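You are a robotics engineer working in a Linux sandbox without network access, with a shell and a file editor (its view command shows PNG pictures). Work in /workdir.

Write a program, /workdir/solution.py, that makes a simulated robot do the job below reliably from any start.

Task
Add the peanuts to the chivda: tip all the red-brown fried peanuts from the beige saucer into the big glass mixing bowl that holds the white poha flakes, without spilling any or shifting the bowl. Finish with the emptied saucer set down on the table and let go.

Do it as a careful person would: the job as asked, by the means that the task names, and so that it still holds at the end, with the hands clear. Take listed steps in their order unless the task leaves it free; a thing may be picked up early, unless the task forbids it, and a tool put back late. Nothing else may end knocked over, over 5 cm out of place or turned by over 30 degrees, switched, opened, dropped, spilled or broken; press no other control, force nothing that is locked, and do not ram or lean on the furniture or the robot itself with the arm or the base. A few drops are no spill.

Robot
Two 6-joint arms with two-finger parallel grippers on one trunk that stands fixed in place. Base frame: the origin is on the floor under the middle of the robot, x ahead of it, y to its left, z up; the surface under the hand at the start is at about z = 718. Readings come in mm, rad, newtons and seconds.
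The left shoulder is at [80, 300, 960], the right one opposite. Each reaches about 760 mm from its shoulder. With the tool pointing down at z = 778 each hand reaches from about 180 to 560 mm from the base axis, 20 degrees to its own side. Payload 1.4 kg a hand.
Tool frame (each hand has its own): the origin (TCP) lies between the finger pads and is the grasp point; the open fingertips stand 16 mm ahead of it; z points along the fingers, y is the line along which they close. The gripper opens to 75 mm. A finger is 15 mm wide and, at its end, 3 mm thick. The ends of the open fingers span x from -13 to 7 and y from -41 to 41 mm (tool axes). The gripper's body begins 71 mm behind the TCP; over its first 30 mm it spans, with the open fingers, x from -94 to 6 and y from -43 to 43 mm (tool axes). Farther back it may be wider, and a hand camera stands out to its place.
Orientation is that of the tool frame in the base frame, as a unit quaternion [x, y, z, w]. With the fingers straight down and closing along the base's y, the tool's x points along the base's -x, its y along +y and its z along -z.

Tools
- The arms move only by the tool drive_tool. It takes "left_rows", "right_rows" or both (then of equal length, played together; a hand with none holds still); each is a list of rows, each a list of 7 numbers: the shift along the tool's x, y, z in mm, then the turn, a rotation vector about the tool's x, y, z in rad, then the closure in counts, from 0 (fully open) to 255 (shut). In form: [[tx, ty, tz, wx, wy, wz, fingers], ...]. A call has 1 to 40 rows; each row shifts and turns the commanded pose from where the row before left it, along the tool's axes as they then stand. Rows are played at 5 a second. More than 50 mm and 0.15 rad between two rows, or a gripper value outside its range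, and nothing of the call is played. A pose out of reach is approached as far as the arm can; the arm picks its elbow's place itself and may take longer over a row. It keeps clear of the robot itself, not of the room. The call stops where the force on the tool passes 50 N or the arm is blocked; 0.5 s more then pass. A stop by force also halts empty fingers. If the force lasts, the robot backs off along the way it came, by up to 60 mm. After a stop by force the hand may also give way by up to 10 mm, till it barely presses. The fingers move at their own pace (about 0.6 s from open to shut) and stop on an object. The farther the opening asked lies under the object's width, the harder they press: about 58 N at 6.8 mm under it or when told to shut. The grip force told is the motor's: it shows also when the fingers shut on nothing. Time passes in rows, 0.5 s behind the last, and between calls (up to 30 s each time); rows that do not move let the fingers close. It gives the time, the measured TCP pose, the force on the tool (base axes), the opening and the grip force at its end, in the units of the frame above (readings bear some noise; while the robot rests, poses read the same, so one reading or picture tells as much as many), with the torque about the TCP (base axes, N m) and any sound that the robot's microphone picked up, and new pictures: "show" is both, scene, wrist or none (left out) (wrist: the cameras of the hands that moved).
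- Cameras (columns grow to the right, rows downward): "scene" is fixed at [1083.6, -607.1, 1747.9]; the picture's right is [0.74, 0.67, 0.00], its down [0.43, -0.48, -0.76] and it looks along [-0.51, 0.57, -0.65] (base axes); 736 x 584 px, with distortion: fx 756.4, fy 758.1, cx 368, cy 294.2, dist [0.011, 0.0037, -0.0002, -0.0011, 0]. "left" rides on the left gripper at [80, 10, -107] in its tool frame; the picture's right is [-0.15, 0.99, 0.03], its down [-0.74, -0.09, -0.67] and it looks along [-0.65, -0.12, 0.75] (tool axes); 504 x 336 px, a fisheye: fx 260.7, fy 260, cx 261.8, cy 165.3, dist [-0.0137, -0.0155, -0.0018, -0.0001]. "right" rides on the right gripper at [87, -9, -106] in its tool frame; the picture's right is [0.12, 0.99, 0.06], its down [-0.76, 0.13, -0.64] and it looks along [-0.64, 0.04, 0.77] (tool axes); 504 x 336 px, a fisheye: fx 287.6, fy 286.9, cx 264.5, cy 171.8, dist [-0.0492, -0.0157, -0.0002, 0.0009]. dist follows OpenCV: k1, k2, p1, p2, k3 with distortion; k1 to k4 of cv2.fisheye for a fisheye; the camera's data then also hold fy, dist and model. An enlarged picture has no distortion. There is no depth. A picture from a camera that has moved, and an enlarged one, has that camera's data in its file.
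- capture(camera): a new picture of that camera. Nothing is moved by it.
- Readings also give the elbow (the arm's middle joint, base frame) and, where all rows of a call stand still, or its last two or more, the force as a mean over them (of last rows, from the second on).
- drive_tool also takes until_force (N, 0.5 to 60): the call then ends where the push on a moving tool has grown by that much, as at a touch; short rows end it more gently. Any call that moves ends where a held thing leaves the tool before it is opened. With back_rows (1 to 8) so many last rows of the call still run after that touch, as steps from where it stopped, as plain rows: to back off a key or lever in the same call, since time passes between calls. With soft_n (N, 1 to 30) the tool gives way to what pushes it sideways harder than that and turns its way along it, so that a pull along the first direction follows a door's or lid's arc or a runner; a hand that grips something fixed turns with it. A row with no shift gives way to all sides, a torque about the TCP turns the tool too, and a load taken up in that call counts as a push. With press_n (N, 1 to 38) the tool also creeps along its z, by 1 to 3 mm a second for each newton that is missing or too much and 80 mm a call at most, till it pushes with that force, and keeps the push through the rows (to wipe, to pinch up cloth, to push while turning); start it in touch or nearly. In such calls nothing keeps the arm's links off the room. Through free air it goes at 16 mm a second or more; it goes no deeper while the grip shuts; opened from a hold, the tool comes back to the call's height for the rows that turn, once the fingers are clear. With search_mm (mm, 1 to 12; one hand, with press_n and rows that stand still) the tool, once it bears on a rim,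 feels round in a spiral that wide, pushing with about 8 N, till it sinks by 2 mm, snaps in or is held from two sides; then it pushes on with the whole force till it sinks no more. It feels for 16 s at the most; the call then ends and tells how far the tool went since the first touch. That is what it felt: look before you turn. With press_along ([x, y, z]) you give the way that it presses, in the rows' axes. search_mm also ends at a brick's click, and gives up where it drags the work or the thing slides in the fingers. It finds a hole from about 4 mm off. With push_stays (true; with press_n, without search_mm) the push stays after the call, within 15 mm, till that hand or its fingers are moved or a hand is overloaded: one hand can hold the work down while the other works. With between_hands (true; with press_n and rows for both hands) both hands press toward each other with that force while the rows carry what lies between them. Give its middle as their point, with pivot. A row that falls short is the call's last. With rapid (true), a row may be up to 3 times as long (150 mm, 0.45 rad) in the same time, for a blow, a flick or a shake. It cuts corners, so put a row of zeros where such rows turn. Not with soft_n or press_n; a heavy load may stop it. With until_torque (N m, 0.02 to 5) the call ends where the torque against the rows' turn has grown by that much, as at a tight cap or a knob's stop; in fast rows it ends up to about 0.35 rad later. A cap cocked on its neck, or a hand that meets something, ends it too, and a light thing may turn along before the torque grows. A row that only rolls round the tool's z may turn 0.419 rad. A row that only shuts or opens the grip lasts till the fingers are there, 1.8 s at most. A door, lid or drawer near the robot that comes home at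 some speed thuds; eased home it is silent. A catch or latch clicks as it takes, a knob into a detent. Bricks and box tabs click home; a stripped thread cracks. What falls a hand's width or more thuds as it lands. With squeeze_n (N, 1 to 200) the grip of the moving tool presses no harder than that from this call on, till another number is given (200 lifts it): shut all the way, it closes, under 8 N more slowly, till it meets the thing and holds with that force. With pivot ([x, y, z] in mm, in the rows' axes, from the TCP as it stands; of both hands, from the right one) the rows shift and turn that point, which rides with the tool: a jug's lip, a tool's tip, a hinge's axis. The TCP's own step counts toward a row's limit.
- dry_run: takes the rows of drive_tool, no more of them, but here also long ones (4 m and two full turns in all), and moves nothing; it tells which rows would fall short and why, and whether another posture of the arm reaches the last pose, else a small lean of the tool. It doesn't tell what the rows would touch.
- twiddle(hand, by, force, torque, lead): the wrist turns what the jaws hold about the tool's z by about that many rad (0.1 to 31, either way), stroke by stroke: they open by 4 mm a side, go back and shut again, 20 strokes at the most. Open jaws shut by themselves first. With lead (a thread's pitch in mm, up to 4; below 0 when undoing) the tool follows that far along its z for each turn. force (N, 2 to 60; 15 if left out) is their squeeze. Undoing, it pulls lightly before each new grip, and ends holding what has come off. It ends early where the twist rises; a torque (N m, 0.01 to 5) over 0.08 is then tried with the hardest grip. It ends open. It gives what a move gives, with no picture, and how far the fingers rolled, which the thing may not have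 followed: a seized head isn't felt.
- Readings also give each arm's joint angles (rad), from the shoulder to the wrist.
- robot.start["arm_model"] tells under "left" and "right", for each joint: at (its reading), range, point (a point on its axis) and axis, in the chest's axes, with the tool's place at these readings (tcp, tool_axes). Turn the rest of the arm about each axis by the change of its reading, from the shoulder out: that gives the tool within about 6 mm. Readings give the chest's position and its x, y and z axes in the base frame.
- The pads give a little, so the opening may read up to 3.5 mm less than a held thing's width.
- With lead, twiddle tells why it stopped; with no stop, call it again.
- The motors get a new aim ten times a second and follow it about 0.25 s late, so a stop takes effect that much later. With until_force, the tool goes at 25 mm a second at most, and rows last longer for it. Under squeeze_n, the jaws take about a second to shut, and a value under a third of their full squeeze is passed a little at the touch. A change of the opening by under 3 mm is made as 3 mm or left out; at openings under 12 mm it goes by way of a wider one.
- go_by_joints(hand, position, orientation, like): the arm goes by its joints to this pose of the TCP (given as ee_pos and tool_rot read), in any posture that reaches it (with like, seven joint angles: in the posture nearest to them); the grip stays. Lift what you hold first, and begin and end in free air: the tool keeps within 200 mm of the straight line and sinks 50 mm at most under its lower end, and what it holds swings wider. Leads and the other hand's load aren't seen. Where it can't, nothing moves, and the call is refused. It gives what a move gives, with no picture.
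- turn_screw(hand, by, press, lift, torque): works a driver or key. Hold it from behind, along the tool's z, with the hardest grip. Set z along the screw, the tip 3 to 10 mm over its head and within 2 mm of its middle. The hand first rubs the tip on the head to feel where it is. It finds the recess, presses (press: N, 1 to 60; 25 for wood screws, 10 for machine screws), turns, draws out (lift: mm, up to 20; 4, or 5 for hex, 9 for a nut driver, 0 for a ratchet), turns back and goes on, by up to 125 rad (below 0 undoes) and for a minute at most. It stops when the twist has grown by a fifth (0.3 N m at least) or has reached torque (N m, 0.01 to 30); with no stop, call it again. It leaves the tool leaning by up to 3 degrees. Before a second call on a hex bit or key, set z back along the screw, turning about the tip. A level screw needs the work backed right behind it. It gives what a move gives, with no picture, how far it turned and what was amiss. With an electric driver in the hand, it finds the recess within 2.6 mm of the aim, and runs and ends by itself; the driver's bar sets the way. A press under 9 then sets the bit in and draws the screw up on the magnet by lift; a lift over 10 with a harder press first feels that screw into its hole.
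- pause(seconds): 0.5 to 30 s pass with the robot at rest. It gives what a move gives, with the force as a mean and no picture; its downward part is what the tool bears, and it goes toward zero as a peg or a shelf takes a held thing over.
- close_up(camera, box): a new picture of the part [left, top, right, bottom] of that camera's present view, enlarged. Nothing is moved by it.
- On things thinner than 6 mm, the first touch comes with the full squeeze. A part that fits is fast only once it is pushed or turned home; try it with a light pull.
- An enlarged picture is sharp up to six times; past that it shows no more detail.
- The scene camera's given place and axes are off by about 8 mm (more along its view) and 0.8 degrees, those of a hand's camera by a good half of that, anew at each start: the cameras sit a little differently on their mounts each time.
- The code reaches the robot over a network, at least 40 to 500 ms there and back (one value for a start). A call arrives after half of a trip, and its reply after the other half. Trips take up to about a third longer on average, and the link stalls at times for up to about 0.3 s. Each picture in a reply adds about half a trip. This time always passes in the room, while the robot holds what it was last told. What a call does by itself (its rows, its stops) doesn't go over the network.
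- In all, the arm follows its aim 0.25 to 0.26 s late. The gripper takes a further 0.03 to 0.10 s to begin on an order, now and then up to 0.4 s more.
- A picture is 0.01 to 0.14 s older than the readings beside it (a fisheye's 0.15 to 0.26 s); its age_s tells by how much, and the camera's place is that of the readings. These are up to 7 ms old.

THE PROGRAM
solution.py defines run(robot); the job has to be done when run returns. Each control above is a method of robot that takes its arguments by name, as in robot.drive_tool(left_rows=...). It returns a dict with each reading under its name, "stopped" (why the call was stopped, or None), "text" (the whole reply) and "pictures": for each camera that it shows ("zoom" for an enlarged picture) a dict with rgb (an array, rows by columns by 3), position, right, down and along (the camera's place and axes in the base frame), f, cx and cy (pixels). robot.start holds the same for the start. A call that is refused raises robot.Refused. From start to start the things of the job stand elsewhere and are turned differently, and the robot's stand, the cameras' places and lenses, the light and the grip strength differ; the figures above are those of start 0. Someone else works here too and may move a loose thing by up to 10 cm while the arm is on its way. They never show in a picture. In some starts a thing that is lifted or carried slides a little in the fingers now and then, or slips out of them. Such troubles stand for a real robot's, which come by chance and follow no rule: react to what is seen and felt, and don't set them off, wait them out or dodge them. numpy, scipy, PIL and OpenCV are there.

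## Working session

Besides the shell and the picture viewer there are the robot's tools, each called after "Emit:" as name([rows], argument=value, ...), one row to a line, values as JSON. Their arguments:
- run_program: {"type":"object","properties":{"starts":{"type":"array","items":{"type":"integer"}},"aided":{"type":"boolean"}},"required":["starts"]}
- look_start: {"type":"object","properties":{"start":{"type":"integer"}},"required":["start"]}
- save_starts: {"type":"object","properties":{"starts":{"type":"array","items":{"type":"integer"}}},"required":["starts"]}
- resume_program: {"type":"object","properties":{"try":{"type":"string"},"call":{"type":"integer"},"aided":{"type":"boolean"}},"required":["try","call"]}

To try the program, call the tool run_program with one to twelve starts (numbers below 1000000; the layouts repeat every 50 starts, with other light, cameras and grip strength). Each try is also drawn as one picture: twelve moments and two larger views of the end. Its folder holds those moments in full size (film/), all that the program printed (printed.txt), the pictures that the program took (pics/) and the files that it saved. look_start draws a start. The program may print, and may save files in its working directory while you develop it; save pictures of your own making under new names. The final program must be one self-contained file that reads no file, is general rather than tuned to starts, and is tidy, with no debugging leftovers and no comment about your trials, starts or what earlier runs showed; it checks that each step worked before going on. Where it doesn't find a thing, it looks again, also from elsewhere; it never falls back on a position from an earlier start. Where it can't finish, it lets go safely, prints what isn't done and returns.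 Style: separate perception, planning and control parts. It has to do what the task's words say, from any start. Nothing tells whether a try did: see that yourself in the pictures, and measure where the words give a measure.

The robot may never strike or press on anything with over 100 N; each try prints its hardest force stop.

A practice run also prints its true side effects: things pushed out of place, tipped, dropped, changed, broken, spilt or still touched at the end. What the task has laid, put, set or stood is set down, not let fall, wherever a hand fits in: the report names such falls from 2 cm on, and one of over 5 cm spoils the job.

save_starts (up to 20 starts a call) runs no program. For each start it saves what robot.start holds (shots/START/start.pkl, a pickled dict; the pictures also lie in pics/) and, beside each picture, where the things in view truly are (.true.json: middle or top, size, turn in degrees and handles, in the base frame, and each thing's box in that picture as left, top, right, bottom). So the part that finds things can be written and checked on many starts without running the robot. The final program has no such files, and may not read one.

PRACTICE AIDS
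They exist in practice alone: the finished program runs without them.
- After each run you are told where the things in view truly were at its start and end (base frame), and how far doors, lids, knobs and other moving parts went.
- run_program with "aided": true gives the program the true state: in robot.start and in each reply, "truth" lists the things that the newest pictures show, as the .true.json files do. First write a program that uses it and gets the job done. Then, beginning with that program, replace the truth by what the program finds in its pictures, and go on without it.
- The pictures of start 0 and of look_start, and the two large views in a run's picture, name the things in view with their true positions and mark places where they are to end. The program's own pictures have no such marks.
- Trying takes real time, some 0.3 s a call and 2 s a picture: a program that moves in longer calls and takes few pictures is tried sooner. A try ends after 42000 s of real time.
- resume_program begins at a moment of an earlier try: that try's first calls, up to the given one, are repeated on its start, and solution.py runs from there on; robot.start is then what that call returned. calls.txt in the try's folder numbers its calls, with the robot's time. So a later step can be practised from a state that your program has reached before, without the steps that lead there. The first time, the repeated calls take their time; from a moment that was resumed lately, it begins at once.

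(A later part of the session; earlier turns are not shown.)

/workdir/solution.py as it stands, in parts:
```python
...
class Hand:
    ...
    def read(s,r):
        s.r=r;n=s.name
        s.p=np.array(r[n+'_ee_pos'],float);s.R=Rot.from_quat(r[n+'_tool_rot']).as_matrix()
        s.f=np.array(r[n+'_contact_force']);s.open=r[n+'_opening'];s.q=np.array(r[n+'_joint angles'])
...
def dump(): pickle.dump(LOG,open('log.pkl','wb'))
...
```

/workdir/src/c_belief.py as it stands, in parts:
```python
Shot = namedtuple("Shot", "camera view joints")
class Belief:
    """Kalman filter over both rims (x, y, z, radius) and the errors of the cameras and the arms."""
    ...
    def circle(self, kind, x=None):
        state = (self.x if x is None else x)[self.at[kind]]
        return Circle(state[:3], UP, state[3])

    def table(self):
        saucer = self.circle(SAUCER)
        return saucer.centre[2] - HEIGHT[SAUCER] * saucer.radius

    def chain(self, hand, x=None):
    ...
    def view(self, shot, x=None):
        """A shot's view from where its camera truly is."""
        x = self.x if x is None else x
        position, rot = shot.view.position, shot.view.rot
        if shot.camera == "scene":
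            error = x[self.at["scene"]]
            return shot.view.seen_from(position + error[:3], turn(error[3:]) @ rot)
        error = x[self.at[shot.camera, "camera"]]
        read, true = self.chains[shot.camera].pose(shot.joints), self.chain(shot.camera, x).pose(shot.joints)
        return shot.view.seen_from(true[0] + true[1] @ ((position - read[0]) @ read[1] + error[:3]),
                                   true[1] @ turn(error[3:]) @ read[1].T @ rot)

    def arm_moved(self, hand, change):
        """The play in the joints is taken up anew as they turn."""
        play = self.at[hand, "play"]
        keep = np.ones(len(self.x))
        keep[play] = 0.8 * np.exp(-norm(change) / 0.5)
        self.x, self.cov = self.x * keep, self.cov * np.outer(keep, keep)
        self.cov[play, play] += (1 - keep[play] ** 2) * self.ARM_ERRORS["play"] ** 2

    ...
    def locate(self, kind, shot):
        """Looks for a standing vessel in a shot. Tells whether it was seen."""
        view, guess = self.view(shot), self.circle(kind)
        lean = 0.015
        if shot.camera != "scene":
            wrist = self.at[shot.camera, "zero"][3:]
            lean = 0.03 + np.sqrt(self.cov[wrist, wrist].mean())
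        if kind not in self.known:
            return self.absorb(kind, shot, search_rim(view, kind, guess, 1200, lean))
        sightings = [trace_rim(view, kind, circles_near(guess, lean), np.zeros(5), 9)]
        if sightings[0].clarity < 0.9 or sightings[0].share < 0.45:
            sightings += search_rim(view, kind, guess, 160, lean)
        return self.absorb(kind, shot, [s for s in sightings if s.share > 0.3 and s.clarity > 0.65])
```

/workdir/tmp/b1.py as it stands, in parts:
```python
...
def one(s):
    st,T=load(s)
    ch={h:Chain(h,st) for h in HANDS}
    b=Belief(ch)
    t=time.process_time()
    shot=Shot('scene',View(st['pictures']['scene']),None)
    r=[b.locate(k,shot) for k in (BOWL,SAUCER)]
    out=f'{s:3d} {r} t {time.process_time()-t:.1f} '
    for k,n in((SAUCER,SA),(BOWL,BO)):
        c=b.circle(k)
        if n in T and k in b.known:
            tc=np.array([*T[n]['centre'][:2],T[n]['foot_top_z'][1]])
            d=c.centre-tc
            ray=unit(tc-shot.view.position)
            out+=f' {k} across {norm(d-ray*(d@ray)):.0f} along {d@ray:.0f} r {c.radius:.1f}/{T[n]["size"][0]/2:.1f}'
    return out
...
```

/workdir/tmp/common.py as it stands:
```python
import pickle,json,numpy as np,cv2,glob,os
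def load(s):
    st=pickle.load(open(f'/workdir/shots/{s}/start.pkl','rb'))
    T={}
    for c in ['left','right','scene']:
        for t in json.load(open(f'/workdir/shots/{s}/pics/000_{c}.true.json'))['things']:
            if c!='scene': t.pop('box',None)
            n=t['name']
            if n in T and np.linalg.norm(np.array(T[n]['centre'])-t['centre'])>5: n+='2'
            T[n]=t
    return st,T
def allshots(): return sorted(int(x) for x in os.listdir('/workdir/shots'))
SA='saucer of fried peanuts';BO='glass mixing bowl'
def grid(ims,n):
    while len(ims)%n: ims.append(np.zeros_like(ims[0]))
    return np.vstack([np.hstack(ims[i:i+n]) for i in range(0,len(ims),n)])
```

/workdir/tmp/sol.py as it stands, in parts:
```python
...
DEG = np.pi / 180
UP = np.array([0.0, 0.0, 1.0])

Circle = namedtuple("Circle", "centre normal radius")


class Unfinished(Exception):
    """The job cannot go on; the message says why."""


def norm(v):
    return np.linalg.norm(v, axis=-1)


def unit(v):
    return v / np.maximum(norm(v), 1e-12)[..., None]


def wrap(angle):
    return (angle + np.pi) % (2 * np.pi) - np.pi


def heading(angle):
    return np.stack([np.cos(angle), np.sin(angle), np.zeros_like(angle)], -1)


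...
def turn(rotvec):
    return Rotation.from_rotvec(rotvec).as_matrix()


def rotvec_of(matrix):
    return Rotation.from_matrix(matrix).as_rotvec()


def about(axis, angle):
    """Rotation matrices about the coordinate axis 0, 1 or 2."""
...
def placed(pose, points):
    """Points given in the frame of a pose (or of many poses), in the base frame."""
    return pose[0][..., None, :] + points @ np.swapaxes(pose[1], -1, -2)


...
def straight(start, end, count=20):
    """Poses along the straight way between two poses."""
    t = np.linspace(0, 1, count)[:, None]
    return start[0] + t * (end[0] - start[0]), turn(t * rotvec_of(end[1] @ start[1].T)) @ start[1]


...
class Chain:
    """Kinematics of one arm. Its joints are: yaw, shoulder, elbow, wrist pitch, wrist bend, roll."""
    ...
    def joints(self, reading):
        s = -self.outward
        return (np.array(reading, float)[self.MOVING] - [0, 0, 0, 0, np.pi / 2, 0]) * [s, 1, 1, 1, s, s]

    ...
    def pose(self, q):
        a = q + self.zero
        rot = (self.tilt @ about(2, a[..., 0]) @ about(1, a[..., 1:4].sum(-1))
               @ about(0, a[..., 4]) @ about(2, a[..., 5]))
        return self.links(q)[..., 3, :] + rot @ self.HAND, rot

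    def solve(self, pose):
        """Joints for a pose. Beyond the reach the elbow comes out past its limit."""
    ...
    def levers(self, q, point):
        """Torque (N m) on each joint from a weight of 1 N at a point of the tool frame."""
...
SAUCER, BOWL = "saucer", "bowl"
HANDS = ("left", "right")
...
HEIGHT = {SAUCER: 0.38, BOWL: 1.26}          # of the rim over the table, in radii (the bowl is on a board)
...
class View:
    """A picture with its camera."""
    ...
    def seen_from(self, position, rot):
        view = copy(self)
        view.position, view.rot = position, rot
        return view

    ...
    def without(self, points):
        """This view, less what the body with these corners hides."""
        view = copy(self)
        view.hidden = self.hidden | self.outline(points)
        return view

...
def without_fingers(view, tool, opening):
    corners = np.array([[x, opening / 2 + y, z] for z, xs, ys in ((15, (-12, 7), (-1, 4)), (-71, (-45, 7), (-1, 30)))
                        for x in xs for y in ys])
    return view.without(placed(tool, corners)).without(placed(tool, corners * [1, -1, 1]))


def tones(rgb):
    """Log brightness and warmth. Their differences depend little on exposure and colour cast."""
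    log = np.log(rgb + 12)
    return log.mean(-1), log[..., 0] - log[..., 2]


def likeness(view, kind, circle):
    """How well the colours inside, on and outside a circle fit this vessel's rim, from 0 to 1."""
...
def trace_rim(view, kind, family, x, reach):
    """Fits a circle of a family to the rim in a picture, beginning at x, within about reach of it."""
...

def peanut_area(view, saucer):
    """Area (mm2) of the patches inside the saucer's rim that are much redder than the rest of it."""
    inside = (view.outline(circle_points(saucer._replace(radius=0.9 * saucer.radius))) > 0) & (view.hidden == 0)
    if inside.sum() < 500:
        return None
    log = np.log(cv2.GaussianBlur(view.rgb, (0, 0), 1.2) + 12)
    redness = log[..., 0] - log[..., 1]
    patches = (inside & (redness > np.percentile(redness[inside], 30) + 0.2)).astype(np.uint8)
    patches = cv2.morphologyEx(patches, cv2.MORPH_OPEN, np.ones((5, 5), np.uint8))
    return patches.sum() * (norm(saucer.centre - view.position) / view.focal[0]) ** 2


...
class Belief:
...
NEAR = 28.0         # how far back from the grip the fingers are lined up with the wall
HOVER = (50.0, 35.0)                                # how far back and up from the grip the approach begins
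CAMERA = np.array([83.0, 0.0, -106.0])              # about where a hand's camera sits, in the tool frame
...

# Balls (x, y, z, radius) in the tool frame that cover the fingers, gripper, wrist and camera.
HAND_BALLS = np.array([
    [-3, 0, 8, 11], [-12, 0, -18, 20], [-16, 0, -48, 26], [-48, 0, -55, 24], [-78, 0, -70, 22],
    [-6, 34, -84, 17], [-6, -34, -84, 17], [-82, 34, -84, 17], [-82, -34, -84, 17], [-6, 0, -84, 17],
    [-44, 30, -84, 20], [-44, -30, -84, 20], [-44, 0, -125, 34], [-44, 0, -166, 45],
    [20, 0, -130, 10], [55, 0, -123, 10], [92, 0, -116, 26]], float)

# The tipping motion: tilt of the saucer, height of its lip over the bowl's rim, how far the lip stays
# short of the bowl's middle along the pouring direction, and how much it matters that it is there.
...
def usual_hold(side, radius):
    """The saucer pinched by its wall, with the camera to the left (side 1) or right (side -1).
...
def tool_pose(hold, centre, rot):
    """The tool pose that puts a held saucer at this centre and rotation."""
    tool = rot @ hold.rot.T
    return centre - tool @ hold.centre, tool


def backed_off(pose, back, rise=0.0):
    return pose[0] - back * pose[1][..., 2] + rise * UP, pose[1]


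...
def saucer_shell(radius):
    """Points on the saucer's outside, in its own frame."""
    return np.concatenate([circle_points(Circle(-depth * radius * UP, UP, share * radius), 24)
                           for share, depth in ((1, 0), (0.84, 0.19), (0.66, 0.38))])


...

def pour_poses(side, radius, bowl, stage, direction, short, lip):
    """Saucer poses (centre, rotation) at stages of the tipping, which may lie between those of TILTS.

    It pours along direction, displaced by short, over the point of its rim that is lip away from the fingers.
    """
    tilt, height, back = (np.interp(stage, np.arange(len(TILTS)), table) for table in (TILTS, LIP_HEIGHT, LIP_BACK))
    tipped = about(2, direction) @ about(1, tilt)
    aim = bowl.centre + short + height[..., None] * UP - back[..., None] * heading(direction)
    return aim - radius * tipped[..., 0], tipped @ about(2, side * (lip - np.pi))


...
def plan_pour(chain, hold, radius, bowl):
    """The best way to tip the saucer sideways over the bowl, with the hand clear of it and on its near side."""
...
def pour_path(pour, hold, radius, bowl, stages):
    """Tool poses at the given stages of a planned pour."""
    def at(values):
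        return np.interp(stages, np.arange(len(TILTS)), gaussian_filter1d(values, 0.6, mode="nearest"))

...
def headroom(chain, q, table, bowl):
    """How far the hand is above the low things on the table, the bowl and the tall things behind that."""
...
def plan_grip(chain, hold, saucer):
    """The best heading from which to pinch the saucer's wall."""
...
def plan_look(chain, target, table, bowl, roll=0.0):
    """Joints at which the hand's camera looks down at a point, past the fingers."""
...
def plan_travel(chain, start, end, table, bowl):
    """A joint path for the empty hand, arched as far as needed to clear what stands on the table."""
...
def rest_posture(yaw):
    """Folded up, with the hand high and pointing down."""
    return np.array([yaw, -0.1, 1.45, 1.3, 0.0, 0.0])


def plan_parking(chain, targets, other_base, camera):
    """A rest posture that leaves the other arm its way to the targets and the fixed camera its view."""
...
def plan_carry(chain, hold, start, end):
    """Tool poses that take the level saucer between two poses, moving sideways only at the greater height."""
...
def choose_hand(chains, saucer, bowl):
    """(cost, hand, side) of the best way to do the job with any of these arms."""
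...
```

```bash
cd /workdir && python3 - <<'E'
s=open('src/b_see.py').read()
s=s.replace('''def tones(rgb):''','''def without_arm(view, chain, q):
    ball = unit(np.array([[x, y, z] for x in (-1, 0, 1) for y in (-1, 0, 1) for z in (-1, 0, 1)], float))
    links, hand = chain.links(q), placed(chain.pose(q), HAND_BALLS[:, :3])[:, None] + HAND_BALLS[:, 3:, None] * ball
    for part in [links[i:i + 2, None] + 42 * ball for i in range(3)] + [hand[2:-3], hand[-3:]]:
        view = view.without(part.reshape(-1, 3))
    return view


def tones(rgb):''')
s=s.replace('''def peanut_area(''','''def trace_held(view, tool, hold, radius):
    """The saucer's pose in the fingers, if it is seen there. It may have slid or swung between the pads."""
    def family(x):
        swing = turn(x[3:] * [4 * DEG, 12 * DEG, 2 * DEG])
        return Circle(tool[0] + tool[1] @ (swing @ hold.centre + x[:3] * [3, 2.5, 6]), tool[1] @ swing @ hold.rot[:, 2],
                      radius)

    found = []
    for slide, swing in sorted(((a, b) for a in (0, 1.5) for b in np.arange(-4, 5) * 0.7), key=norm):
        found.append(trace_rim(view, SAUCER, family, np.array([0, 0, slide, 0, swing, 0], float), 9))
        if found[-1].clarity > 0.9 and found[-1].share > 0.5:
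            break
    best = max(found, key=lambda sighting: sighting.share * sighting.clarity)
    if best.share < 0.3 or best.clarity < 0.55:
        return None
    centre, z = (best.circle.centre - tool[0]) @ tool[1], best.circle.normal @ tool[1]
    y = unit(np.cross(z, centre))
    return hold._replace(centre=centre, rot=np.column_stack([np.cross(y, z), y, z]))


def peanut_area(''')
open('src/b_see.py','w').write(s)

s=open('src/d_plan.py').read()
i=s.index('# Balls (x, y, z'); j=s.index('# The tipping motion')
balls=s[i:j]
s=s[:i]+s[j:]
s=s.replace('''def pour_poses(''','''def fit_joints(chain, poses, point=np.zeros(3)):
    """Joints for tool poses. Where the wrist cannot turn so far, a point of the tool frame keeps its place."""
    goal, rot = poses[0] + poses[1] @ point, poses[1]
    for _ in range(6):
        q = np.clip(chain.solve((goal - rot @ point, rot)), chain.low + 0.03, chain.high - 0.03)
        rot = chain.pose(q)[1]
    return q


def pour_poses(''')
open('src/d_plan.py','w').write(s)
s=open('src/a_head.py').read()
s=s.replace('''Circle = namedtuple("Circle", "centre normal radius")


class Unfinished(Exception):
    """The job cannot go on; the message says why."""
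''',balls+'''Circle = namedtuple("Circle", "centre normal radius")
''')
open('src/a_head.py','w').write(s)

s=open('src/c_belief.py').read()
s=s.replace('''        saucer = self.circle(SAUCER)
        return saucer.centre[2] - HEIGHT[SAUCER] * saucer.radius
''','''        """The table's height, taken on the safe side."""
        saucer, z = self.circle(SAUCER), self.at[SAUCER][2]
        return saucer.centre[2] - HEIGHT[SAUCER] * saucer.radius + 1.5 * np.sqrt(self.cov[z, z])
''')
s=s.replace('''if s.share > 0.3 and s.clarity > 0.65])''','''if s.share > 0.3 and s.clarity > 0.65
                                        and likeness(view, kind, s.circle) > 0.15])''')
open('src/c_belief.py','w').write(s)
E
cat > src/e_control.py <<'E'
# ======================================================================================
# Control
# ======================================================================================

FULL_OPENING = 75.0
ROWS_A_SECOND, ROWS_A_CALL, ROW_SHIFT, ROW_TURN = 5, 40, 48.0, 0.145

Pace = namedtuple("Pace", "speed spin")     # mm/s and rad/s at the most
BRISK, STEADY, SLOW = Pace(180.0, 0.6), Pace(110.0, 0.4), Pace(35.0, 0.2)


class Setback(Exception):
    """A step did not work; the message says what was seen or felt."""


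class Arm:
    """Plays joint paths on one arm. It aims ahead by the lag that friction and a load cause, and learns that lag."""

    FRICTION = np.array([0.2, 0.6, 0.5, 0.45, 0.37, 0.27]) * DEG
    STIFFNESS = np.array([80.0, 80, 80, 14, 14, 14])     # N m/rad

    def __init__(self, robot, hand):
        self.robot, self.hand, self.chain = robot, hand, Chain(hand, robot.start)
        self.joints, self.opening = self.state(robot.start)
        self.aim, self.sense, self.asked_opening = self.joints, np.zeros(6), FULL_OPENING
        self.load, self.load_point = 0.0, np.zeros(3)
        # The lag model: each joint's friction, each joint's offset, and the weight of a full load.
        self.model = np.r_[self.FRICTION, np.zeros(6), 2.3]
        self.cov = np.diag(np.r_[0.4 * self.FRICTION, [0.5 * DEG] * 6, 0.7] ** 2)

    def state(self, reply):
        return self.chain.joints(reply[self.hand + "_joint angles"]), reply[self.hand + "_opening"]

    def lag_terms(self, q, sense, load):
        sag = load * self.chain.levers(q, self.load_point) / self.STIFFNESS
        return np.column_stack([np.diag(sense), np.eye(6), -sag])

    def learn(self):
        terms = self.lag_terms(self.joints, self.sense, self.load)
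        self.cov += np.diag(np.r_[0.05 * self.FRICTION, [0.08 * DEG] * 6, 0.15 * self.load] ** 2)
        gain = self.cov @ terms.T @ np.linalg.inv(terms @ self.cov @ terms.T + np.eye(6) * (0.08 * DEG) ** 2)
        self.model += gain @ (self.aim - self.joints - terms @ self.model)
        self.cov -= gain @ terms @ self.cov

    def rows_to(self, aim, opening):
        """Rows that take the commanded pose on to these joints."""
        start, end = self.chain.pose(self.aim), self.chain.pose(aim)
        shift, twist = (end[0] - start[0]) @ start[1], rotvec_of(start[1].T @ end[1])
        count = int(max(norm(shift) / ROW_SHIFT, norm(twist) / ROW_TURN)) + 1
        self.aim, self.asked_opening = aim, opening
        closure = 255 * (1 - opening / FULL_OPENING)
        return [np.r_[shift @ turn(i * twist / count) / count, twist / count, closure].tolist() for i in range(count)]

    def play(self, rows):
        for first in range(0, len(rows), ROWS_A_CALL):
            reply = self.robot.drive_tool(**{self.hand + "_rows": rows[first:first + ROWS_A_CALL]})
            self.joints, self.opening = self.state(reply)
            if reply["stopped"]:
                self.aim, self.sense = self.joints, np.zeros(6)
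                self.model[6:12] = 0
                self.cov[6:12, 6:12] += np.eye(6) * DEG ** 2
                raise Setback(f"the {self.hand} arm was stopped: {reply['stopped']}")

    def follow(self, path, pace, load=None, free=True):
        """Eases along a joint path from where the arm is, while its share of the load changes to the given one."""
        path = path + np.linspace(1, 0, len(path))[:, None] * (self.joints - path[0])
        position, rot = self.chain.pose(path)
        turns = np.maximum(norm(rotvec_of(rot[1:] @ np.swapaxes(rot[:-1], 1, 2))), abs(np.diff(path, axis=0)).max(1) / 1.5)
        times = np.r_[0, np.cumsum(np.maximum(norm(np.diff(position, axis=0)) / pace.speed, turns / pace.spin) + 1e-6)]
        load_from, load_to = self.load, self.load if load is None else load
        count = 3 + int(ROWS_A_SECOND * np.pi / 2 * max(times[-1], abs(load_to - load_from)))
        rows, last = [], self.joints
        for share in (1 - np.cos(np.pi * np.arange(1, count + 1) / count)) / 2:
            q = np.array([np.interp(share * times[-1], times, column) for column in path.T])
            self.sense = np.clip(self.sense + (q - last) / (0.06 * DEG), -1, 1)
            self.load, last = load_from + share * (load_to - load_from), q
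            aim = q + self.lag_terms(q, self.sense, self.load) @ self.model
            rows += self.rows_to(np.clip(aim, self.chain.low, self.chain.high), self.asked_opening)
        self.play(rows + self.rows_to(self.aim, self.asked_opening))
        if free:
            self.learn()

    def grip(self, opening):
        self.play(2 * self.rows_to(self.aim, opening))

    def wait(self, seconds):
        self.joints, self.opening = self.state(self.robot.pause(seconds=seconds))


E
cat > src/f_job.py <<'E'
# ======================================================================================
# The job
# ======================================================================================

AJAR, NARROW = 22.0, 14.0       # openings for going over the saucer's edge and down along its wall
WALL_OPENING = (1.5, 8.0)       # what the opening reads with that wall, and nothing else, between the pads


class Job:
    def __init__(self, robot):
        self.robot = robot
        self.arms = {hand: Arm(robot, hand) for hand in HANDS}
        self.belief = self.blank_belief()
        self.arm, self.side = self.arms[HANDS[0]], 1
        self.hold = None        # the saucer's pose in the fingers, while it is held
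        self.home = None        # its pose where it stood on the table
        self.tipping = None     # (plan, bowl, stage), while it is tipped
        self.emptied = False

    def blank_belief(self):
        return Belief({hand: arm.chain for hand, arm in self.arms.items()})

    @property
    def chain(self):
        return self.belief.chain(self.arm.hand)

    @property
    def tool(self):
        return self.chain.pose(self.arm.joints)

    @property
    def saucer(self):
        return self.belief.circle(SAUCER)

    @property
    def bowl(self):
        return self.belief.circle(BOWL)

    @property
    def held(self):
        """The pose of the saucer in the hand, in the base frame."""
        position, rot = self.tool
        return position + rot @ self.hold.centre, rot @ self.hold.rot

    # ---- Looking ----

    def shoot(self, camera):
        """A new shot, in which what the robot and its load hide is masked."""
        raw = View(self.robot.capture(camera=camera)["pictures"][camera])
        shot = Shot(camera, raw, self.arm.joints)
        view = without_fingers(self.belief.view(shot), self.tool, self.arm.opening)
        if camera == "scene":
            for hand, arm in self.arms.items():
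                view = without_arm(view, self.belief.chain(hand), arm.joints)
        return shot._replace(view=view.seen_from(raw.position, raw.rot))

    def sees(self, kind, shot):
        if self.hold:
            view = self.belief.view(shot).without(placed(self.held, saucer_shell(1.04 * self.saucer.radius)))
            shot = shot._replace(view=view.seen_from(shot.view.position, shot.view.rot))
        return self.belief.locate(kind, shot)

    def finds_both(self, camera):
        shot = self.shoot(camera)
        for kind in (BOWL, SAUCER):
            self.sees(kind, shot)
        return self.belief.known == {BOWL, SAUCER}

    def check_hold(self):
        """Makes sure that the saucer is still in the fingers, and measures how it lies there."""
        if self.arm.opening < WALL_OPENING[0]:
            raise Setback("the saucer has left the fingers")
        shot = self.shoot(self.arm.hand)
        self.hold = trace_held(self.belief.view(shot), self.tool, self.hold, self.saucer.radius) or self.hold
        self.arm.load_point = self.hold.centre - 0.22 * self.saucer.radius * self.hold.rot[:, 2]
        return shot

    # ---- Moving ----

    def move(self, path, pace, **how):
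        before = self.arm.joints
        self.arm.follow(path, pace, **how)
        self.belief.arm_moved(self.arm.hand, self.arm.joints - before)

    def move_straight(self, pose, pace, **how):
        self.move(fit_joints(self.chain, straight(self.tool, pose)), pace, **how)

    def travel(self, joints):
        """Takes the empty hand up from the table and on to a posture."""
        table, bowl = self.belief.table(), self.bowl
        rise = min(70 - headroom(self.chain, self.arm.joints, table, bowl), 120)
        if rise > 30:
            self.move_straight(backed_off(self.tool, 0, rise), STEADY)
        if abs(joints - self.arm.joints).max() > 2 * DEG:
            self.move(plan_travel(self.chain, self.arm.joints, joints, table, bowl), BRISK)

    def look_at(self, target, roll=0.0):
        self.travel(plan_look(self.chain, target, self.belief.table(), self.bowl, roll))

    def park(self):
        other = next(arm for arm in self.arms.values() if arm is not self.arm)
        camera = np.array(self.robot.start["pictures"]["scene"]["position"], float)
        self.travel(plan_parking(self.chain, [self.saucer.centre, self.bowl.centre], other.chain.base, camera))

    def carry(self, pose):
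        self.move(fit_joints(self.chain, plan_carry(self.chain, self.hold, self.held, pose), self.hold.centre), STEADY)

    def tip_to(self, goal, pace):
        plan, bowl, stage = self.tipping
        poses = pour_path(plan, self.hold, self.saucer.radius, bowl, np.linspace(stage, goal, 25))
        lip = self.hold.centre + self.hold.rot @ heading(self.side * (np.pi - plan.lips[int(goal)])) * self.saucer.radius
        self.move(fit_joints(self.chain, poses, lip), pace)
        self.tipping = plan, bowl, goal

    # ---- Steps ----

    def survey(self):
        """Finds both vessels: with the fixed camera, then with the arms out of its way, then with the hands' cameras."""
        if self.finds_both("scene"):
            return
        for yaw in (10 * DEG, 70 * DEG):
            for self.arm in self.arms.values():
                self.travel(rest_posture(self.arm.chain.outward * yaw))
            if self.finds_both("scene"):
                return
        for self.arm in self.arms.values():
            chain = self.arm.chain
            for yaw, distance in ((70, 400), (35, 400), (0, 550), (-25, 550), (-45, 400)):
                spot = chain.base + distance * heading(chain.outward * yaw * DEG)
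                self.look_at(np.r_[spot[:2], self.belief.table() + 100])
                if self.finds_both(self.arm.hand):
                    return
            self.travel(rest_posture(chain.outward * 70 * DEG))
        missing = " and the ".join(sorted({BOWL, SAUCER} - self.belief.known))
        self.belief = self.blank_belief()
        raise Setback(f"the {missing} could not be found")

    def inspect(self, kind):
        """Measures a vessel from close by."""
        for roll in (0.0, 50 * DEG, -50 * DEG):
            self.look_at(self.belief.circle(kind).centre, roll)
            if self.sees(kind, self.shoot(self.arm.hand)):
                return
            self.sees(kind, self.shoot("scene"))
        self.park()
        self.belief = self.blank_belief()
        raise Setback(f"the hand's camera does not show the {kind} where it was seen")

    def prepare(self):
        """Picks the hand for the job, parks the other, and measures the vessels."""
        self.survey()
        _, hand, _ = choose_hand({hand: self.belief.chain(hand) for hand in HANDS}, self.saucer, self.bowl)
        self.arm = self.arms[HANDS[1 - HANDS.index(hand)]]
        self.park()
        self.arm = self.arms[hand]
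        self.finds_both("scene")
        for kind in (BOWL, SAUCER):
            self.inspect(kind)
        _, _, self.side = choose_hand({hand: self.chain}, self.saucer, self.bowl)

    def approach(self):
        """Brings the fingers over the saucer's edge, by sight. Gives the heading of the grip."""
        planned = self.saucer
        direction = plan_grip(self.chain, usual_hold(self.side, planned.radius), planned).heading
        self.arm.grip(AJAR)
        self.travel(fit_joints(self.chain, backed_off(self.grip_pose(direction), HOVER[0], HOVER[1] + 40)))
        for back, rise, tolerance in ((*HOVER, 8.0), (NEAR, 0, 2.0), (EDGE, 0, 3.0)):
            for _ in range(3):
                self.move_straight(backed_off(self.grip_pose(direction), back, rise), STEADY if rise else SLOW)
                if not self.sees(SAUCER, self.shoot(self.arm.hand)):
                    raise Setback("the saucer was lost from sight on the way to it")
                miss = norm(backed_off(self.grip_pose(direction), back, rise)[0] - self.tool[0])
                if miss > 5 * tolerance:
                    raise Setback("the saucer is no longer where it was")
                if miss < tolerance:
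                    break
        return direction

    def grip_pose(self, direction):
        return tool_pose(usual_hold(self.side, self.saucer.radius), self.saucer.centre, about(2, direction))

    def pick_up(self):
        direction = self.approach()
        self.arm.grip(NARROW)
        self.move_straight(self.grip_pose(direction), SLOW, free=False)
        self.arm.grip(0.0)
        if not WALL_OPENING[0] < self.arm.opening < WALL_OPENING[1]:
            raise Setback(f"the fingers closed to {self.arm.opening:.1f} mm, which is not the saucer's wall")
        self.hold, self.home = usual_hold(self.side, self.saucer.radius), (self.saucer.centre, about(2, direction))
        self.check_hold()
        self.move_straight(backed_off(self.tool, 0, 4), SLOW, load=1.0, free=False)
        self.move_straight(tool_pose(self.hold, self.home[0] + LIFT * UP, self.home[1]), SLOW)
        self.check_hold()

    def line_up(self):
        """Holds the saucer over the bowl, tipped so far that nothing slides yet. Tells whether the bowl is still there."""
        bowl, radius = self.bowl, self.saucer.radius
        plan = plan_pour(self.chain, self.hold, radius, bowl)
        position, rot = pour_path(plan, self.hold, radius, bowl, np.zeros(()))
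        self.carry((position + rot @ self.hold.centre, rot @ self.hold.rot))
        stage, seen = 0, False
        for goal in (2, 4, 4):
            self.tipping = plan, bowl, stage
            seen |= self.sees(BOWL, self.check_hold()) or self.sees(BOWL, self.shoot("scene"))
            if norm(self.bowl.centre - bowl.centre) > 15:
                return False
            bowl = self.bowl
            self.tipping = plan, bowl, stage
            self.tip_to(goal, STEADY)
            stage = goal
        return seen

    def level(self):
        if self.tipping:
            self.tip_to(0, STEADY)
            self.tipping = None

    def pour(self):
        if not self.line_up():
            raise Setback("the bowl is not seen under the saucer")
        for goal in (6, 7.5, 9, 10.5, 12):
            self.check_hold()
            self.tip_to(goal, SLOW)
        self.arm.wait(1.5)
        self.check_hold()
        self.level()
        view = self.belief.view(self.check_hold())
        left = peanut_area(view, Circle(self.held[0], self.held[1][:, 2], self.saucer.radius))
        if left and left > 40:
            raise Setback("peanuts are left in the saucer")
        self.emptied = True

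    def put_back(self):
        self.level()
        centre, rot = self.home
        self.carry((centre + LIFT * UP, rot))
        self.check_hold()
        self.move_straight(tool_pose(self.hold, centre, rot), SLOW, free=False)
        self.move_straight(tool_pose(self.hold, centre - 1.5 * UP, rot), SLOW, load=0.0, free=False)
        self.let_go()

    def let_go(self):
        """Opens the fingers a little and draws them back along themselves."""
        self.hold = self.tipping = None
        self.arm.grip(NARROW + 3)
        self.move_straight(backed_off(self.tool, HOVER[0]), SLOW, load=0.0)
        self.move_straight(backed_off(self.tool, 0, 50), STEADY)
        self.arm.grip(FULL_OPENING)

    def finish(self):
        """Checks that the saucer stands on the table, and takes the hand away."""
        self.inspect(SAUCER)
        self.park()

    def attempt(self):
        """Does what is left of the job."""
        if self.hold and self.arm.opening > WALL_OPENING[0]:
            self.level()
        elif self.arm.asked_opening < FULL_OPENING:
            self.let_go()
        if not self.emptied:
            if not self.hold:
                self.prepare()
                self.pick_up()
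            self.pour()
        if self.hold:
            self.put_back()
        self.finish()


def run(robot):
    job = Job(robot)
    for _ in range(ATTEMPTS):
        try:
            job.attempt()
            print("Done: the peanuts are in the bowl and the empty saucer stands on the table.")
            return
        except (Setback, robot.Refused) as trouble:
            print("Setback:", trouble)
E
python3 - <<'E'
s=open('/workdir/src/d_plan.py').read()
s=s.replace('''HOVER = (50.0''','''EDGE = 12.0         # and how far back their tips are just past its edge
LIFT = 20.0         # how high over its place the saucer is held to be looked at
HOVER = (50.0''')
open('/workdir/src/d_plan.py','w').write(s)
s=open('/workdir/src/f_job.py').read()
s=s.replace('''AJAR, NARROW =''','''ATTEMPTS = 3
AJAR, NARROW =''')
open('/workdir/src/f_job.py','w').write(s)
E
cat > dev/wrap.py <<'E'


# ---------------- development wrapper ----------------
import pickle, traceback, time as _time
np.set_printoptions(suppress=True, precision=1, linewidth=220)
_SA, _BO = 'saucer of fried peanuts', 'glass mixing bowl'
_S = dict(truth={}, t=0, n=0)
class _Rec:
    def __init__(s, robot):
        s._r, s.start, s.Refused, s.log = robot, robot.start, robot.Refused, []
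        s._note('start', {}, robot.start)
    def _note(s, name, kw, r):
        d = dict(r)
        d['pictures'] = {c: {k: v for k, v in p.items() if k != 'rgb'} for c, p in (r.get('pictures') or {}).items()}
        s.log.append((name, kw, d)); _S['n'] = len(s.log) - 1
        for t in r.get('truth') or []: _S['truth'][t['name']] = t
        if 't' in r: _S['t'] = r['t']; _S['last'] = d
    def __getattr__(s, name):
        def call(**kw):
            r = getattr(s._r, name)(**kw); s._note(name, kw, r); return r
        return call
def _p(*a): print(f"[{_S['n']:3d} {_S['t']:5.1f}]", *a)
def _tr(name):
    t = _S['truth'].get(name)
    return None if t is None else (np.array([*t['centre'][:2], t['foot_top_z'][1]], float), t.get('tilt', 0), np.array(t['centre'], float))
def _patch():
    o_move, o_sees, o_hold, o_grip, o_abs, o_th, o_pa = Job.move, Job.sees, Job.check_hold, Arm.grip, Belief.fused, trace_rim, peanut_area
    def move(s, path, pace, **how):
        o_move(s, path, pace, **how); a = s.arm
        _p('move', a.hand[0], 'err', a.chain.pose(a.joints)[0] - a.chain.pose(path[-1])[0], 'dq', (a.joints - path[-1]) / DEG, 'q', (a.joints / DEG).round(), 'W %.2f' % a.model[-1], 'f', _S['last'][a.hand + '_contact_force'], 'op', a.opening)
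    F = []
    def fused(s, kind, shot, g, drift):
        r = o_abs(s, kind, shot, g, drift); F.append('(%.2f %.2f d%d s%.1f)' % (g.share, g.clarity, drift, r[0])); return r
    def sees(s, kind, shot):
        F.clear(); T.clear(); ok = o_sees(s, kind, shot); t = _tr(_SA if kind == SAUCER else _BO); c = s.belief.circle(kind)
        _p('sees', kind, shot.camera, ok, c.centre, 'r %.1f' % c.radius, '' if t is None else c.centre - t[0], ' '.join(F[:4]) or T[:1]); return ok
    T = []
    def trace(*a):
        g = o_th(*a); T.append('%.2f/%.2f' % (g.share, g.clarity)); return g
    def check_hold(s):
        T.clear(); r = o_hold(s); u = usual_hold(s.side, s.saucer.radius); t = _tr(_SA); c, R = s.held
        tcp = -s.hold.centre @ s.hold.rot
        _p('hold', 'tcp in saucer', np.array([tcp[0] + s.saucer.radius, tcp[2]]), 'rot', rotvec_of(s.hold.rot @ u.rot.T) / DEG, len(T), max(T), 'tilt %.1f' % (np.arccos(R[2, 2]) / DEG),
           '' if t is None else f'true {t[1]} err {c - .19 * s.saucer.radius * R[:, 2] - t[2]}'); return r
    def grip(s, o):
        o_grip(s, o); _p('grip', o, s.opening, _S['last'][s.hand + '_gripper_force'])
    def pa(*a):
        r = o_pa(*a); _p('peanut area', r); return r
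    Job.move, Job.sees, Job.check_hold, Arm.grip, Belief.fused = move, sees, check_hold, grip, fused
    globals()['trace_rim'] = trace; globals()['peanut_area'] = pa
    for name in ('survey', 'prepare', 'approach', 'line_up', 'level', 'put_back', 'let_go', 'finish'):
        def mk(o, name):
            def f(s, *a):
                _p('==', name, s.arm.hand, s.side, 'zero', s.belief.x[s.belief.at[s.arm.hand, 'zero']] / DEG, 'cam', s.belief.x[s.belief.at[s.arm.hand, 'camera']][:3], 'F', s.arm.model[:6] / DEG * 10); return o(s, *a)
            return f
        if hasattr(Job, name): setattr(Job, name, mk(getattr(Job, name), name))
_patch()
_run = run
def run(robot):
    _S.update(truth={}, t=0, n=0)
    rec = _Rec(robot)
    try: _run(rec)
    except Exception: print(traceback.format_exc())
    if not hasattr(robot, 'replay'): pickle.dump(rec.log, open('log.pkl', 'wb'))
    print('\n' * 40 + 'end', _S['t'])
E
cat > build.sh <<'E'
#!/bin/bash
cd /workdir && cat src/a_head.py src/b_see.py src/c_belief.py src/d_plan.py src/e_control.py src/f_job.py > tmp/sol.py
cat tmp/sol.py dev/wrap.py > tmp/soldev.py
if [ "$1" = final ]; then cp tmp/sol.py solution.py; else cp tmp/soldev.py solution.py; fi
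python3 -c "import ast;ast.parse(open('/workdir/solution.py').read())"
E
./build.sh
cat > tmp/fake.py <<'E'
# dry test without the simulator: perfect arm, perception stubbed after the first scene picture
import sys;sys.path.insert(0,'/workdir/tmp')
from common import *
import sol
from sol import *
class Fake:
    class Refused(Exception): pass
    def __init__(s,n):
        s.start,_=load(n);s.ch={h:Chain(h,s.start) for h in HANDS};s.r=dict(s.start);s.t=0
        s.pose={h:s.ch[h].pose(s.ch[h].joints(s.start[h+'_joint angles'])) for h in HANDS};s.r['stopped']=None;s.trace=[]
    def drive_tool(s,**kw):
        for h in HANDS:
            for row in kw.get(h+'_rows',[]):
                assert norm(np.array(row[:3]))<=50 and norm(np.array(row[3:6]))<=.15 and 0<=row[6]<=255
                p,R=s.pose[h];s.pose[h]=(p+R@row[:3],R@turn(row[3:6]));s.t+=.2
                q=s.ch[h].solve(s.pose[h]);o=-s.ch[h].outward;s.trace.append((h,q))
                a=q*[o,1,1,1,o,o]+[0,0,0,0,np.pi/2,0]
                s.r[h+'_joint angles']=np.insert(a,2,0);s.r[h+'_opening']=max(75*(1-row[6]/255),4.5)
        s.t+=.7
        return s.r
    def pause(s,seconds): return s.r
    def capture(s,camera): return s.start
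ol=Belief.locate
Belief.locate=lambda s,k,shot: True if k in s.known else ol(s,k,shot)
sol.trace_held=lambda *a:None
sol.peanut_area=lambda *a:0
if __name__=='__main__':
  for n in sys.argv[1:]:
    f=Fake(int(n));run(f);print(n,'time',round(f.t))
E
OMP_NUM_THREADS=1 python3 tmp/fake.py 0 34
```

```text
Done: the peanuts are in the bowl and the empty saucer stands on the table.
0 time 113
Done: the peanuts are in the bowl and the empty saucer stands on the table.
34 time 121
```

```bash
cd /workdir && ./build.sh && wc -l solution.py
```

```text
1217 solution.py
```

Emit:
run_program(starts=[23,0], aided=true)

```text
start 23: the program ran to its end; ended at 143 s after 72 calls; force stops 0; side effects: peanut plate tipped; peanut plate is still touched; picture: runs/010_start23/film.png
truly, at the start (base frame, mm): saucer of fried peanuts middle [332.0, -46.0, 840.0], turned 147.0 degrees; glass mixing bowl middle [688.0, 68.0, 897.0], turned 97.0 degrees; saucer of chana dal middle [583.0, 417.0, 837.0], turned -55.0 degrees; teaspoon middle [554.0, -448.0, 833.0], turned -1.0 degrees; spoon middle [605.0, -386.0, 834.0], turned 2.0 degrees; flowered plate middle [631.0, -187.0, 838.0], turned -64.0 degrees; steel snack bowl middle [505.0, 544.0, 848.0], turned -79.0 degrees; napkin middle [575.0, -579.0, 827.0], its own corners [[473.0, -470.0, 826.0], [472.0, -477.0, 827.0], [480.0, -475.0, 828.0], [484.0, -472.0, 830.0]], 26% lying open; salt cup middle [735.0, -333.0, 837.0], turned -90.0 degrees; round wooden board middle [687.0, 97.0, 839.0], turned -92.0 degrees; steel snack bowl middle [696.0, 522.0, 848.0], turned -94.0 degrees; openwork place mat middle [710.0, 99.0, 826.0], turned -92.0 degrees; chilli cup middle [793.0, -273.0, 837.0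], turned -109.0 degrees; artificial fir tree middle [818.0, 259.0, 917.0], turned -92.0 degrees; artificial spider plant middle [796.0, -125.0, 927.0], turned -92.0 degrees
truly, at the end (base frame, mm): saucer of fried peanuts middle [717.0, 140.0, 998.0], turned -166.0 degrees; glass mixing bowl middle [688.0, 68.0, 897.0], turned 97.0 degrees; round wooden board middle [687.0, 97.0, 839.0], turned -92.0 degrees; openwork place mat middle [710.0, 99.0, 826.0], turned -92.0 degrees; artificial fir tree middle [818.0, 259.0, 917.0], turned -92.0 degrees; artificial boxwood plant middle [903.0, 191.0, 904.0], turned -92.0 degrees; mosaic lantern middle [908.0, 62.0, 932.0], turned -92.0 degrees; saucer of chana dal middle [583.0, 417.0, 837.0], turned -55.0 degrees; artificial parsley plant middle [877.0, -53.0, 910.0], turned -92.0 degrees; artificial spider plant middle [796.0, -125.0, 927.0], turned -92.0 degrees; teaspoon middle [554.0, -448.0, 833.0], turned -1.0 degrees; plastic rosebud middle [1004.0, 126.0, 876.0], turned 158.0 degrees; spoon middle [605.0, -386.0, 834.0], turned 2.0 degrees; flowered plate middle [631.0, -187.0, 838.0], turned -64.0 degrees; tiny artificial herb plant middle [998.0, 22.0, 896.0], turned -92.0 degrees; plastic rosebud middle [1024.0, 160.0, 876.0], turned 48.0 degrees
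22.  25.  95.  -3. -39. -57.] W 2.28 f [-3.7, 1.9, -2.5] op 4.0
[ 59 119.8] hold tcp in saucer [14.7  6.1] rot [ 1.8 18.5 -3.3] 18 0.64/0.84 tilt 35.2 true 35 err [-11.9   6.7  -0.5]
[ 59 119.8] sees bowl left False [690.5  71.3 939.5] r 90.0 [ 2.5  3.3 -2.5] ['0.23/0.96']
[ 60 119.8] sees bowl scene False [690.5  71.3 939.5] r 90.0 [ 2.5  3.3 -2.5] ['0.27/0.64']
[ 61 122.6] move l err [-0.3 -0.7 -2. ] dq [-0.3  0.3 -0.1 -0.  -0.7 -0. ] q [-22.  26.  95.  -3. -40. -57.] W 2.18 f [0.8, -0.2, 0.7] op 4.0
Setback: the bowl is not seen under the saucer
[ 61 122.6] == level left -1 zero [-0.1  0.3  0.3  0.3 -1.5  0.9] cam [ 0.7  0.3 -0.6] F [2.  7.8 6.1 5.2 4.1 2.8]
[ 62 130.1] move l err [-1.5  1.3 -2.3] dq [ 0.1 -0.1  0.4  0.2  0.1 -0. ] q [-13.  36.  63.  36.  -7. -77.] W 2.28 f [5.2, -2.7, 1.5] op 3.6
[ 62 130.1] == line_up left -1 zero [-0.1  0.3  0.3  0.3 -1.5  0.9] cam [ 0.7  0.3 -0.6] F [1.9 7.3 5.8 5.3 3.9 2.7]
[ 63 131.6] move l err [ 1.1 -1.1  4.3] dq [-0.   0.1 -0.7  0.2  0.2  0.2] q [-13.  38.  59.  37.  -6. -77.] W 2.23 f [-2.5, 0.7, -1.6] op 3.6
[ 64 131.6] hold tcp in saucer [14.5  6.8] rot [ 1.1 22.6 -1.2] 18 0.64/0.82 tilt 1.7 true 3 err [-13.7   7.5   1.3]
[ 64 131.6] sees bowl left False [690.5  71.3 939.5] r 90.0 [ 2.5  3.3 -2.5] ['0.26/1.00']
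[ 65 131.6] sees bowl scene False [690.5  71.3 939.5] r 90.0 [ 2.5  3.3 -2.5] ['0.00/0.00']
[ 66 135.7] move l err [-1.1  0.6  0.3] dq [ 0.  -0.1  0.   0.3 -0.   0. ] q [-18.  40.  54.  41. -28. -68.] W 2.33 f [3.0, -1.6, 0.4] op 3.6
[ 67 135.7] hold tcp in saucer [16.5  7.3] rot [ 1.3 22.9 -1.5] 18 0.65/0.83 tilt 19.6 true 21 err [-16.3   5.    2.8]
[ 67 135.7] sees bowl left False [690.5  71.3 939.5] r 90.0 [ 2.5  3.3 -2.5] ['0.19/0.96']
[ 68 135.7] sees bowl scene False [690.5  71.3 939.5] r 90.0 [ 2.5  3.3 -2.5] ['0.00/0.00']
[ 69 139.8] move l err [ 0.7  1.3 -0.7] dq [ 0.1  0.1 -0.1 -0.   0.   0. ] q [-21.  42.  54.  33. -39. -47.] W 2.35 f [4.4, -1.3, -0.1] op 3.3
[ 70 139.8] hold tcp in saucer [14.1  8.6] rot [ 1.6 27.3 -1.1] 18 0.62/0.76 tilt 37.4 true 38 err [-14.9   7.3   2.9]
[ 70 139.8] sees bowl left False [690.5  71.3 939.5] r 90.0 [ 2.5  3.3 -2.5] ['0.22/1.00']
[ 71 139.8] sees bowl scene False [690.5  71.3 939.5] r 90.0 [ 2.5  3.3 -2.5] ['0.29/1.00']
[ 72 142.7] move l err [ 0.1 -0.6 -0.2] dq [-0.   0.2 -0.4  0.4 -0.  -0.1] q [-22.  39.  59.  26. -43. -46.] W 2.51 f [5.9, -2.4, 0.1] op 3.3
Setback: the bowl is not seen under the saucer








































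end 142.7

start 0: the program ran to its end; ended at 128 s after 58 calls; force stops 0; side effects: none; picture: runs/010_start0/film.png
truly, at the start (base frame, mm): saucer of fried peanuts middle [370.0, 54.0, 731.0], turned 52.0 degrees; glass mixing bowl middle [672.0, 216.0, 781.0], turned 95.0 degrees; teaspoon middle [600.0, -271.0, 724.0], turned 2.0 degrees; spoon middle [587.0, -186.0, 726.0], turned -14.0 degrees; saucer of chana dal middle [549.0, 499.0, 728.0], turned -84.0 degrees; napkin middle [667.0, -407.0, 720.0], its own corners [[560.0, -324.0, 718.0], [561.0, -330.0, 720.0], [567.0, -327.0, 721.0], [570.0, -324.0, 722.0]], 26% lying open; round wooden board middle [677.0, 216.0, 730.0], turned -83.0 degrees; steel snack bowl middle [449.0, 614.0, 738.0], turned -131.0 degrees; openwork place mat middle [697.0, 221.0, 719.0], turned -83.0 degrees; flowered plate middle [664.0, -47.0, 729.0], turned -55.0 degrees; artificial fir tree middle [773.0, 380.0, 796.0], turned -83.0 degrees; salt cup middle [781.0, -255.0, 729.0], turned -53.0 degrees; steel snack bowl middle [625.0, 630.0, 738.0], turned -50.0 degrees; turmeric cup middle [806.0, -333.0, 729.0], turned -102.0 degrees
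truly, at the end (base frame, mm): saucer of fried peanuts middle [377.0, 50.0, 731.0], turned 55.0 degrees; glass mixing bowl middle [672.0, 216.0, 781.0], turned 95.0 degrees
-0.1 -0.3] dq [-0.  -0.3  0.1  0.6 -0.1 -0.5] q [-22.  43. 119. -74. -31.  55.] W 2.50 f [0.8, 0.6, 1.0] op 3.1
[ 44  83.6] hold tcp in saucer [-8.2 14.8] rot [ 0.3  5.1 -5.2] 18 0.61/0.84 tilt 119.1 true 119 err [ 8.3 -1.8  6.6]
[ 44  83.6] == level left -1 zero [-0.4 -0.2  0.5 -0.3 -1.4 -1.5] cam [-0.1  0.7 -3. ] F [2.7 7.8 4.5 2.5 3.7 2.6]
[ 46  96.5] move l err [2.2 0.7 1.4] dq [ 0.   0.2 -0.6  0.2 -0.2  0. ] q [  1.  29. 103.   6.   2. -78.] W 2.55 f [0.0, -0.1, 0.9] op 3.1
[ 47  96.5] hold tcp in saucer [-2.  10.5] rot [-0.2 10.5 -3.1] 18 0.58/0.80 tilt 2.5 true 3 err [-2.9  3.1 -1.8]
[ 47  96.5] peanut area 0.0
[ 47  96.5] == put_back left -1 zero [-0.4 -0.2  0.5 -0.3 -1.4 -1.5] cam [-0.1  0.7 -3. ] F [2.7 7.6 4.9 2.6 3.8 2.6]
[ 47  96.5] == level left -1 zero [-0.4 -0.2  0.5 -0.3 -1.4 -1.5] cam [-0.1  0.7 -3. ] F [2.7 7.6 4.9 2.6 3.8 2.6]
[ 48 104.1] move l err [-5.2  1.  -3. ] dq [0.  0.3 0.4 0.3 0.3 0.1] q [-16.  28. 152. -39.  23. -52.] W 2.31 f [-1.8, 1.5, 1.3] op 2.8
[ 49 104.1] hold tcp in saucer [-4.1 12.8] rot [-3.2  9.1 -4.4] 1 0.68/0.94 tilt 3.4 true 4 err [-2.3  5.2 -2.6]
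[ 50 106.6] move l err [ 3.9 -0.9  3.4] dq [ 0.1 -0.4 -0.3 -0.   0.2 -0. ] q [-14.  35. 151. -48.  27. -50.] W 2.31 f [-2.3, 0.4, 2.7] op 2.8
[ 51 109.5] move l err [ 2.8 -1.   3.4] dq [ 0.  -0.2  0.2 -1.4  0.1 -0. ] q [-14.  36. 152. -50.  27. -50.] W 2.31 f [0.3, 0.2, 4.2] op 2.8
[ 51 109.5] == let_go left -1 zero [-0.4 -0.2  0.5 -0.3 -1.4 -1.5] cam [-0.1  0.7 -3. ] F [2.7 7.4 5.6 2.8 4.3 2.7]
[ 52 110.7] grip 17.0 16.8 0.0
[ 53 114.4] move l err [-1.2  1.4  0.6] dq [ 0.3 -0.2  0.6 -0.5  0.2  0.1] q [ -8.  22. 160. -42.  31. -45.] W 2.44 f [0.3, -1.3, -3.8] op 16.8
[ 54 116.7] move l err [ 1.7 -0.3  0.5] dq [-0.1  0.1 -0.3  0.1 -0.2  0. ] q [ -8.   4. 158. -22.  31. -45.] W 2.42 f [-0.8, -0.9, -3.3] op 16.8
[ 55 118.2] grip 75.0 74.9 0.1
[ 55 118.2] == finish left -1 zero [-0.4 -0.2  0.5 -0.3 -1.4 -1.5] cam [-0.1  0.7 -3. ] F [2.4 6.9 3.6 4.2 4.3 2.6]
[ 56 123.2] move l err [-0.4  0.3 -4.3] dq [-0.1  0.6  0.1 -0.3 -0.3  0.1] q [-38.  42.  78.  65.   2.   2.] W 2.32 f [-3.8, 2.5, -0.1] op 74.9
[ 57 123.2] sees saucer left True [369.2  53.1 739.2] r 67.6 [-7.8  3.1 -5.8] (0.93 1.00 d0 s4.9) (0.93 1.00 d60 s0.2)
[ 58 128.4] move l err [ 1.1 -0.   1.6] dq [-0.1  0.1 -0.4 -0.  -0.2 -0.4] q [10. -6. 83. 74. -0. -0.] W 2.34 f [2.5, -0.3, 2.7] op 74.9
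Done: the peanuts are in the bowl and the empty saucer stands on the table.








































end 128.4
```

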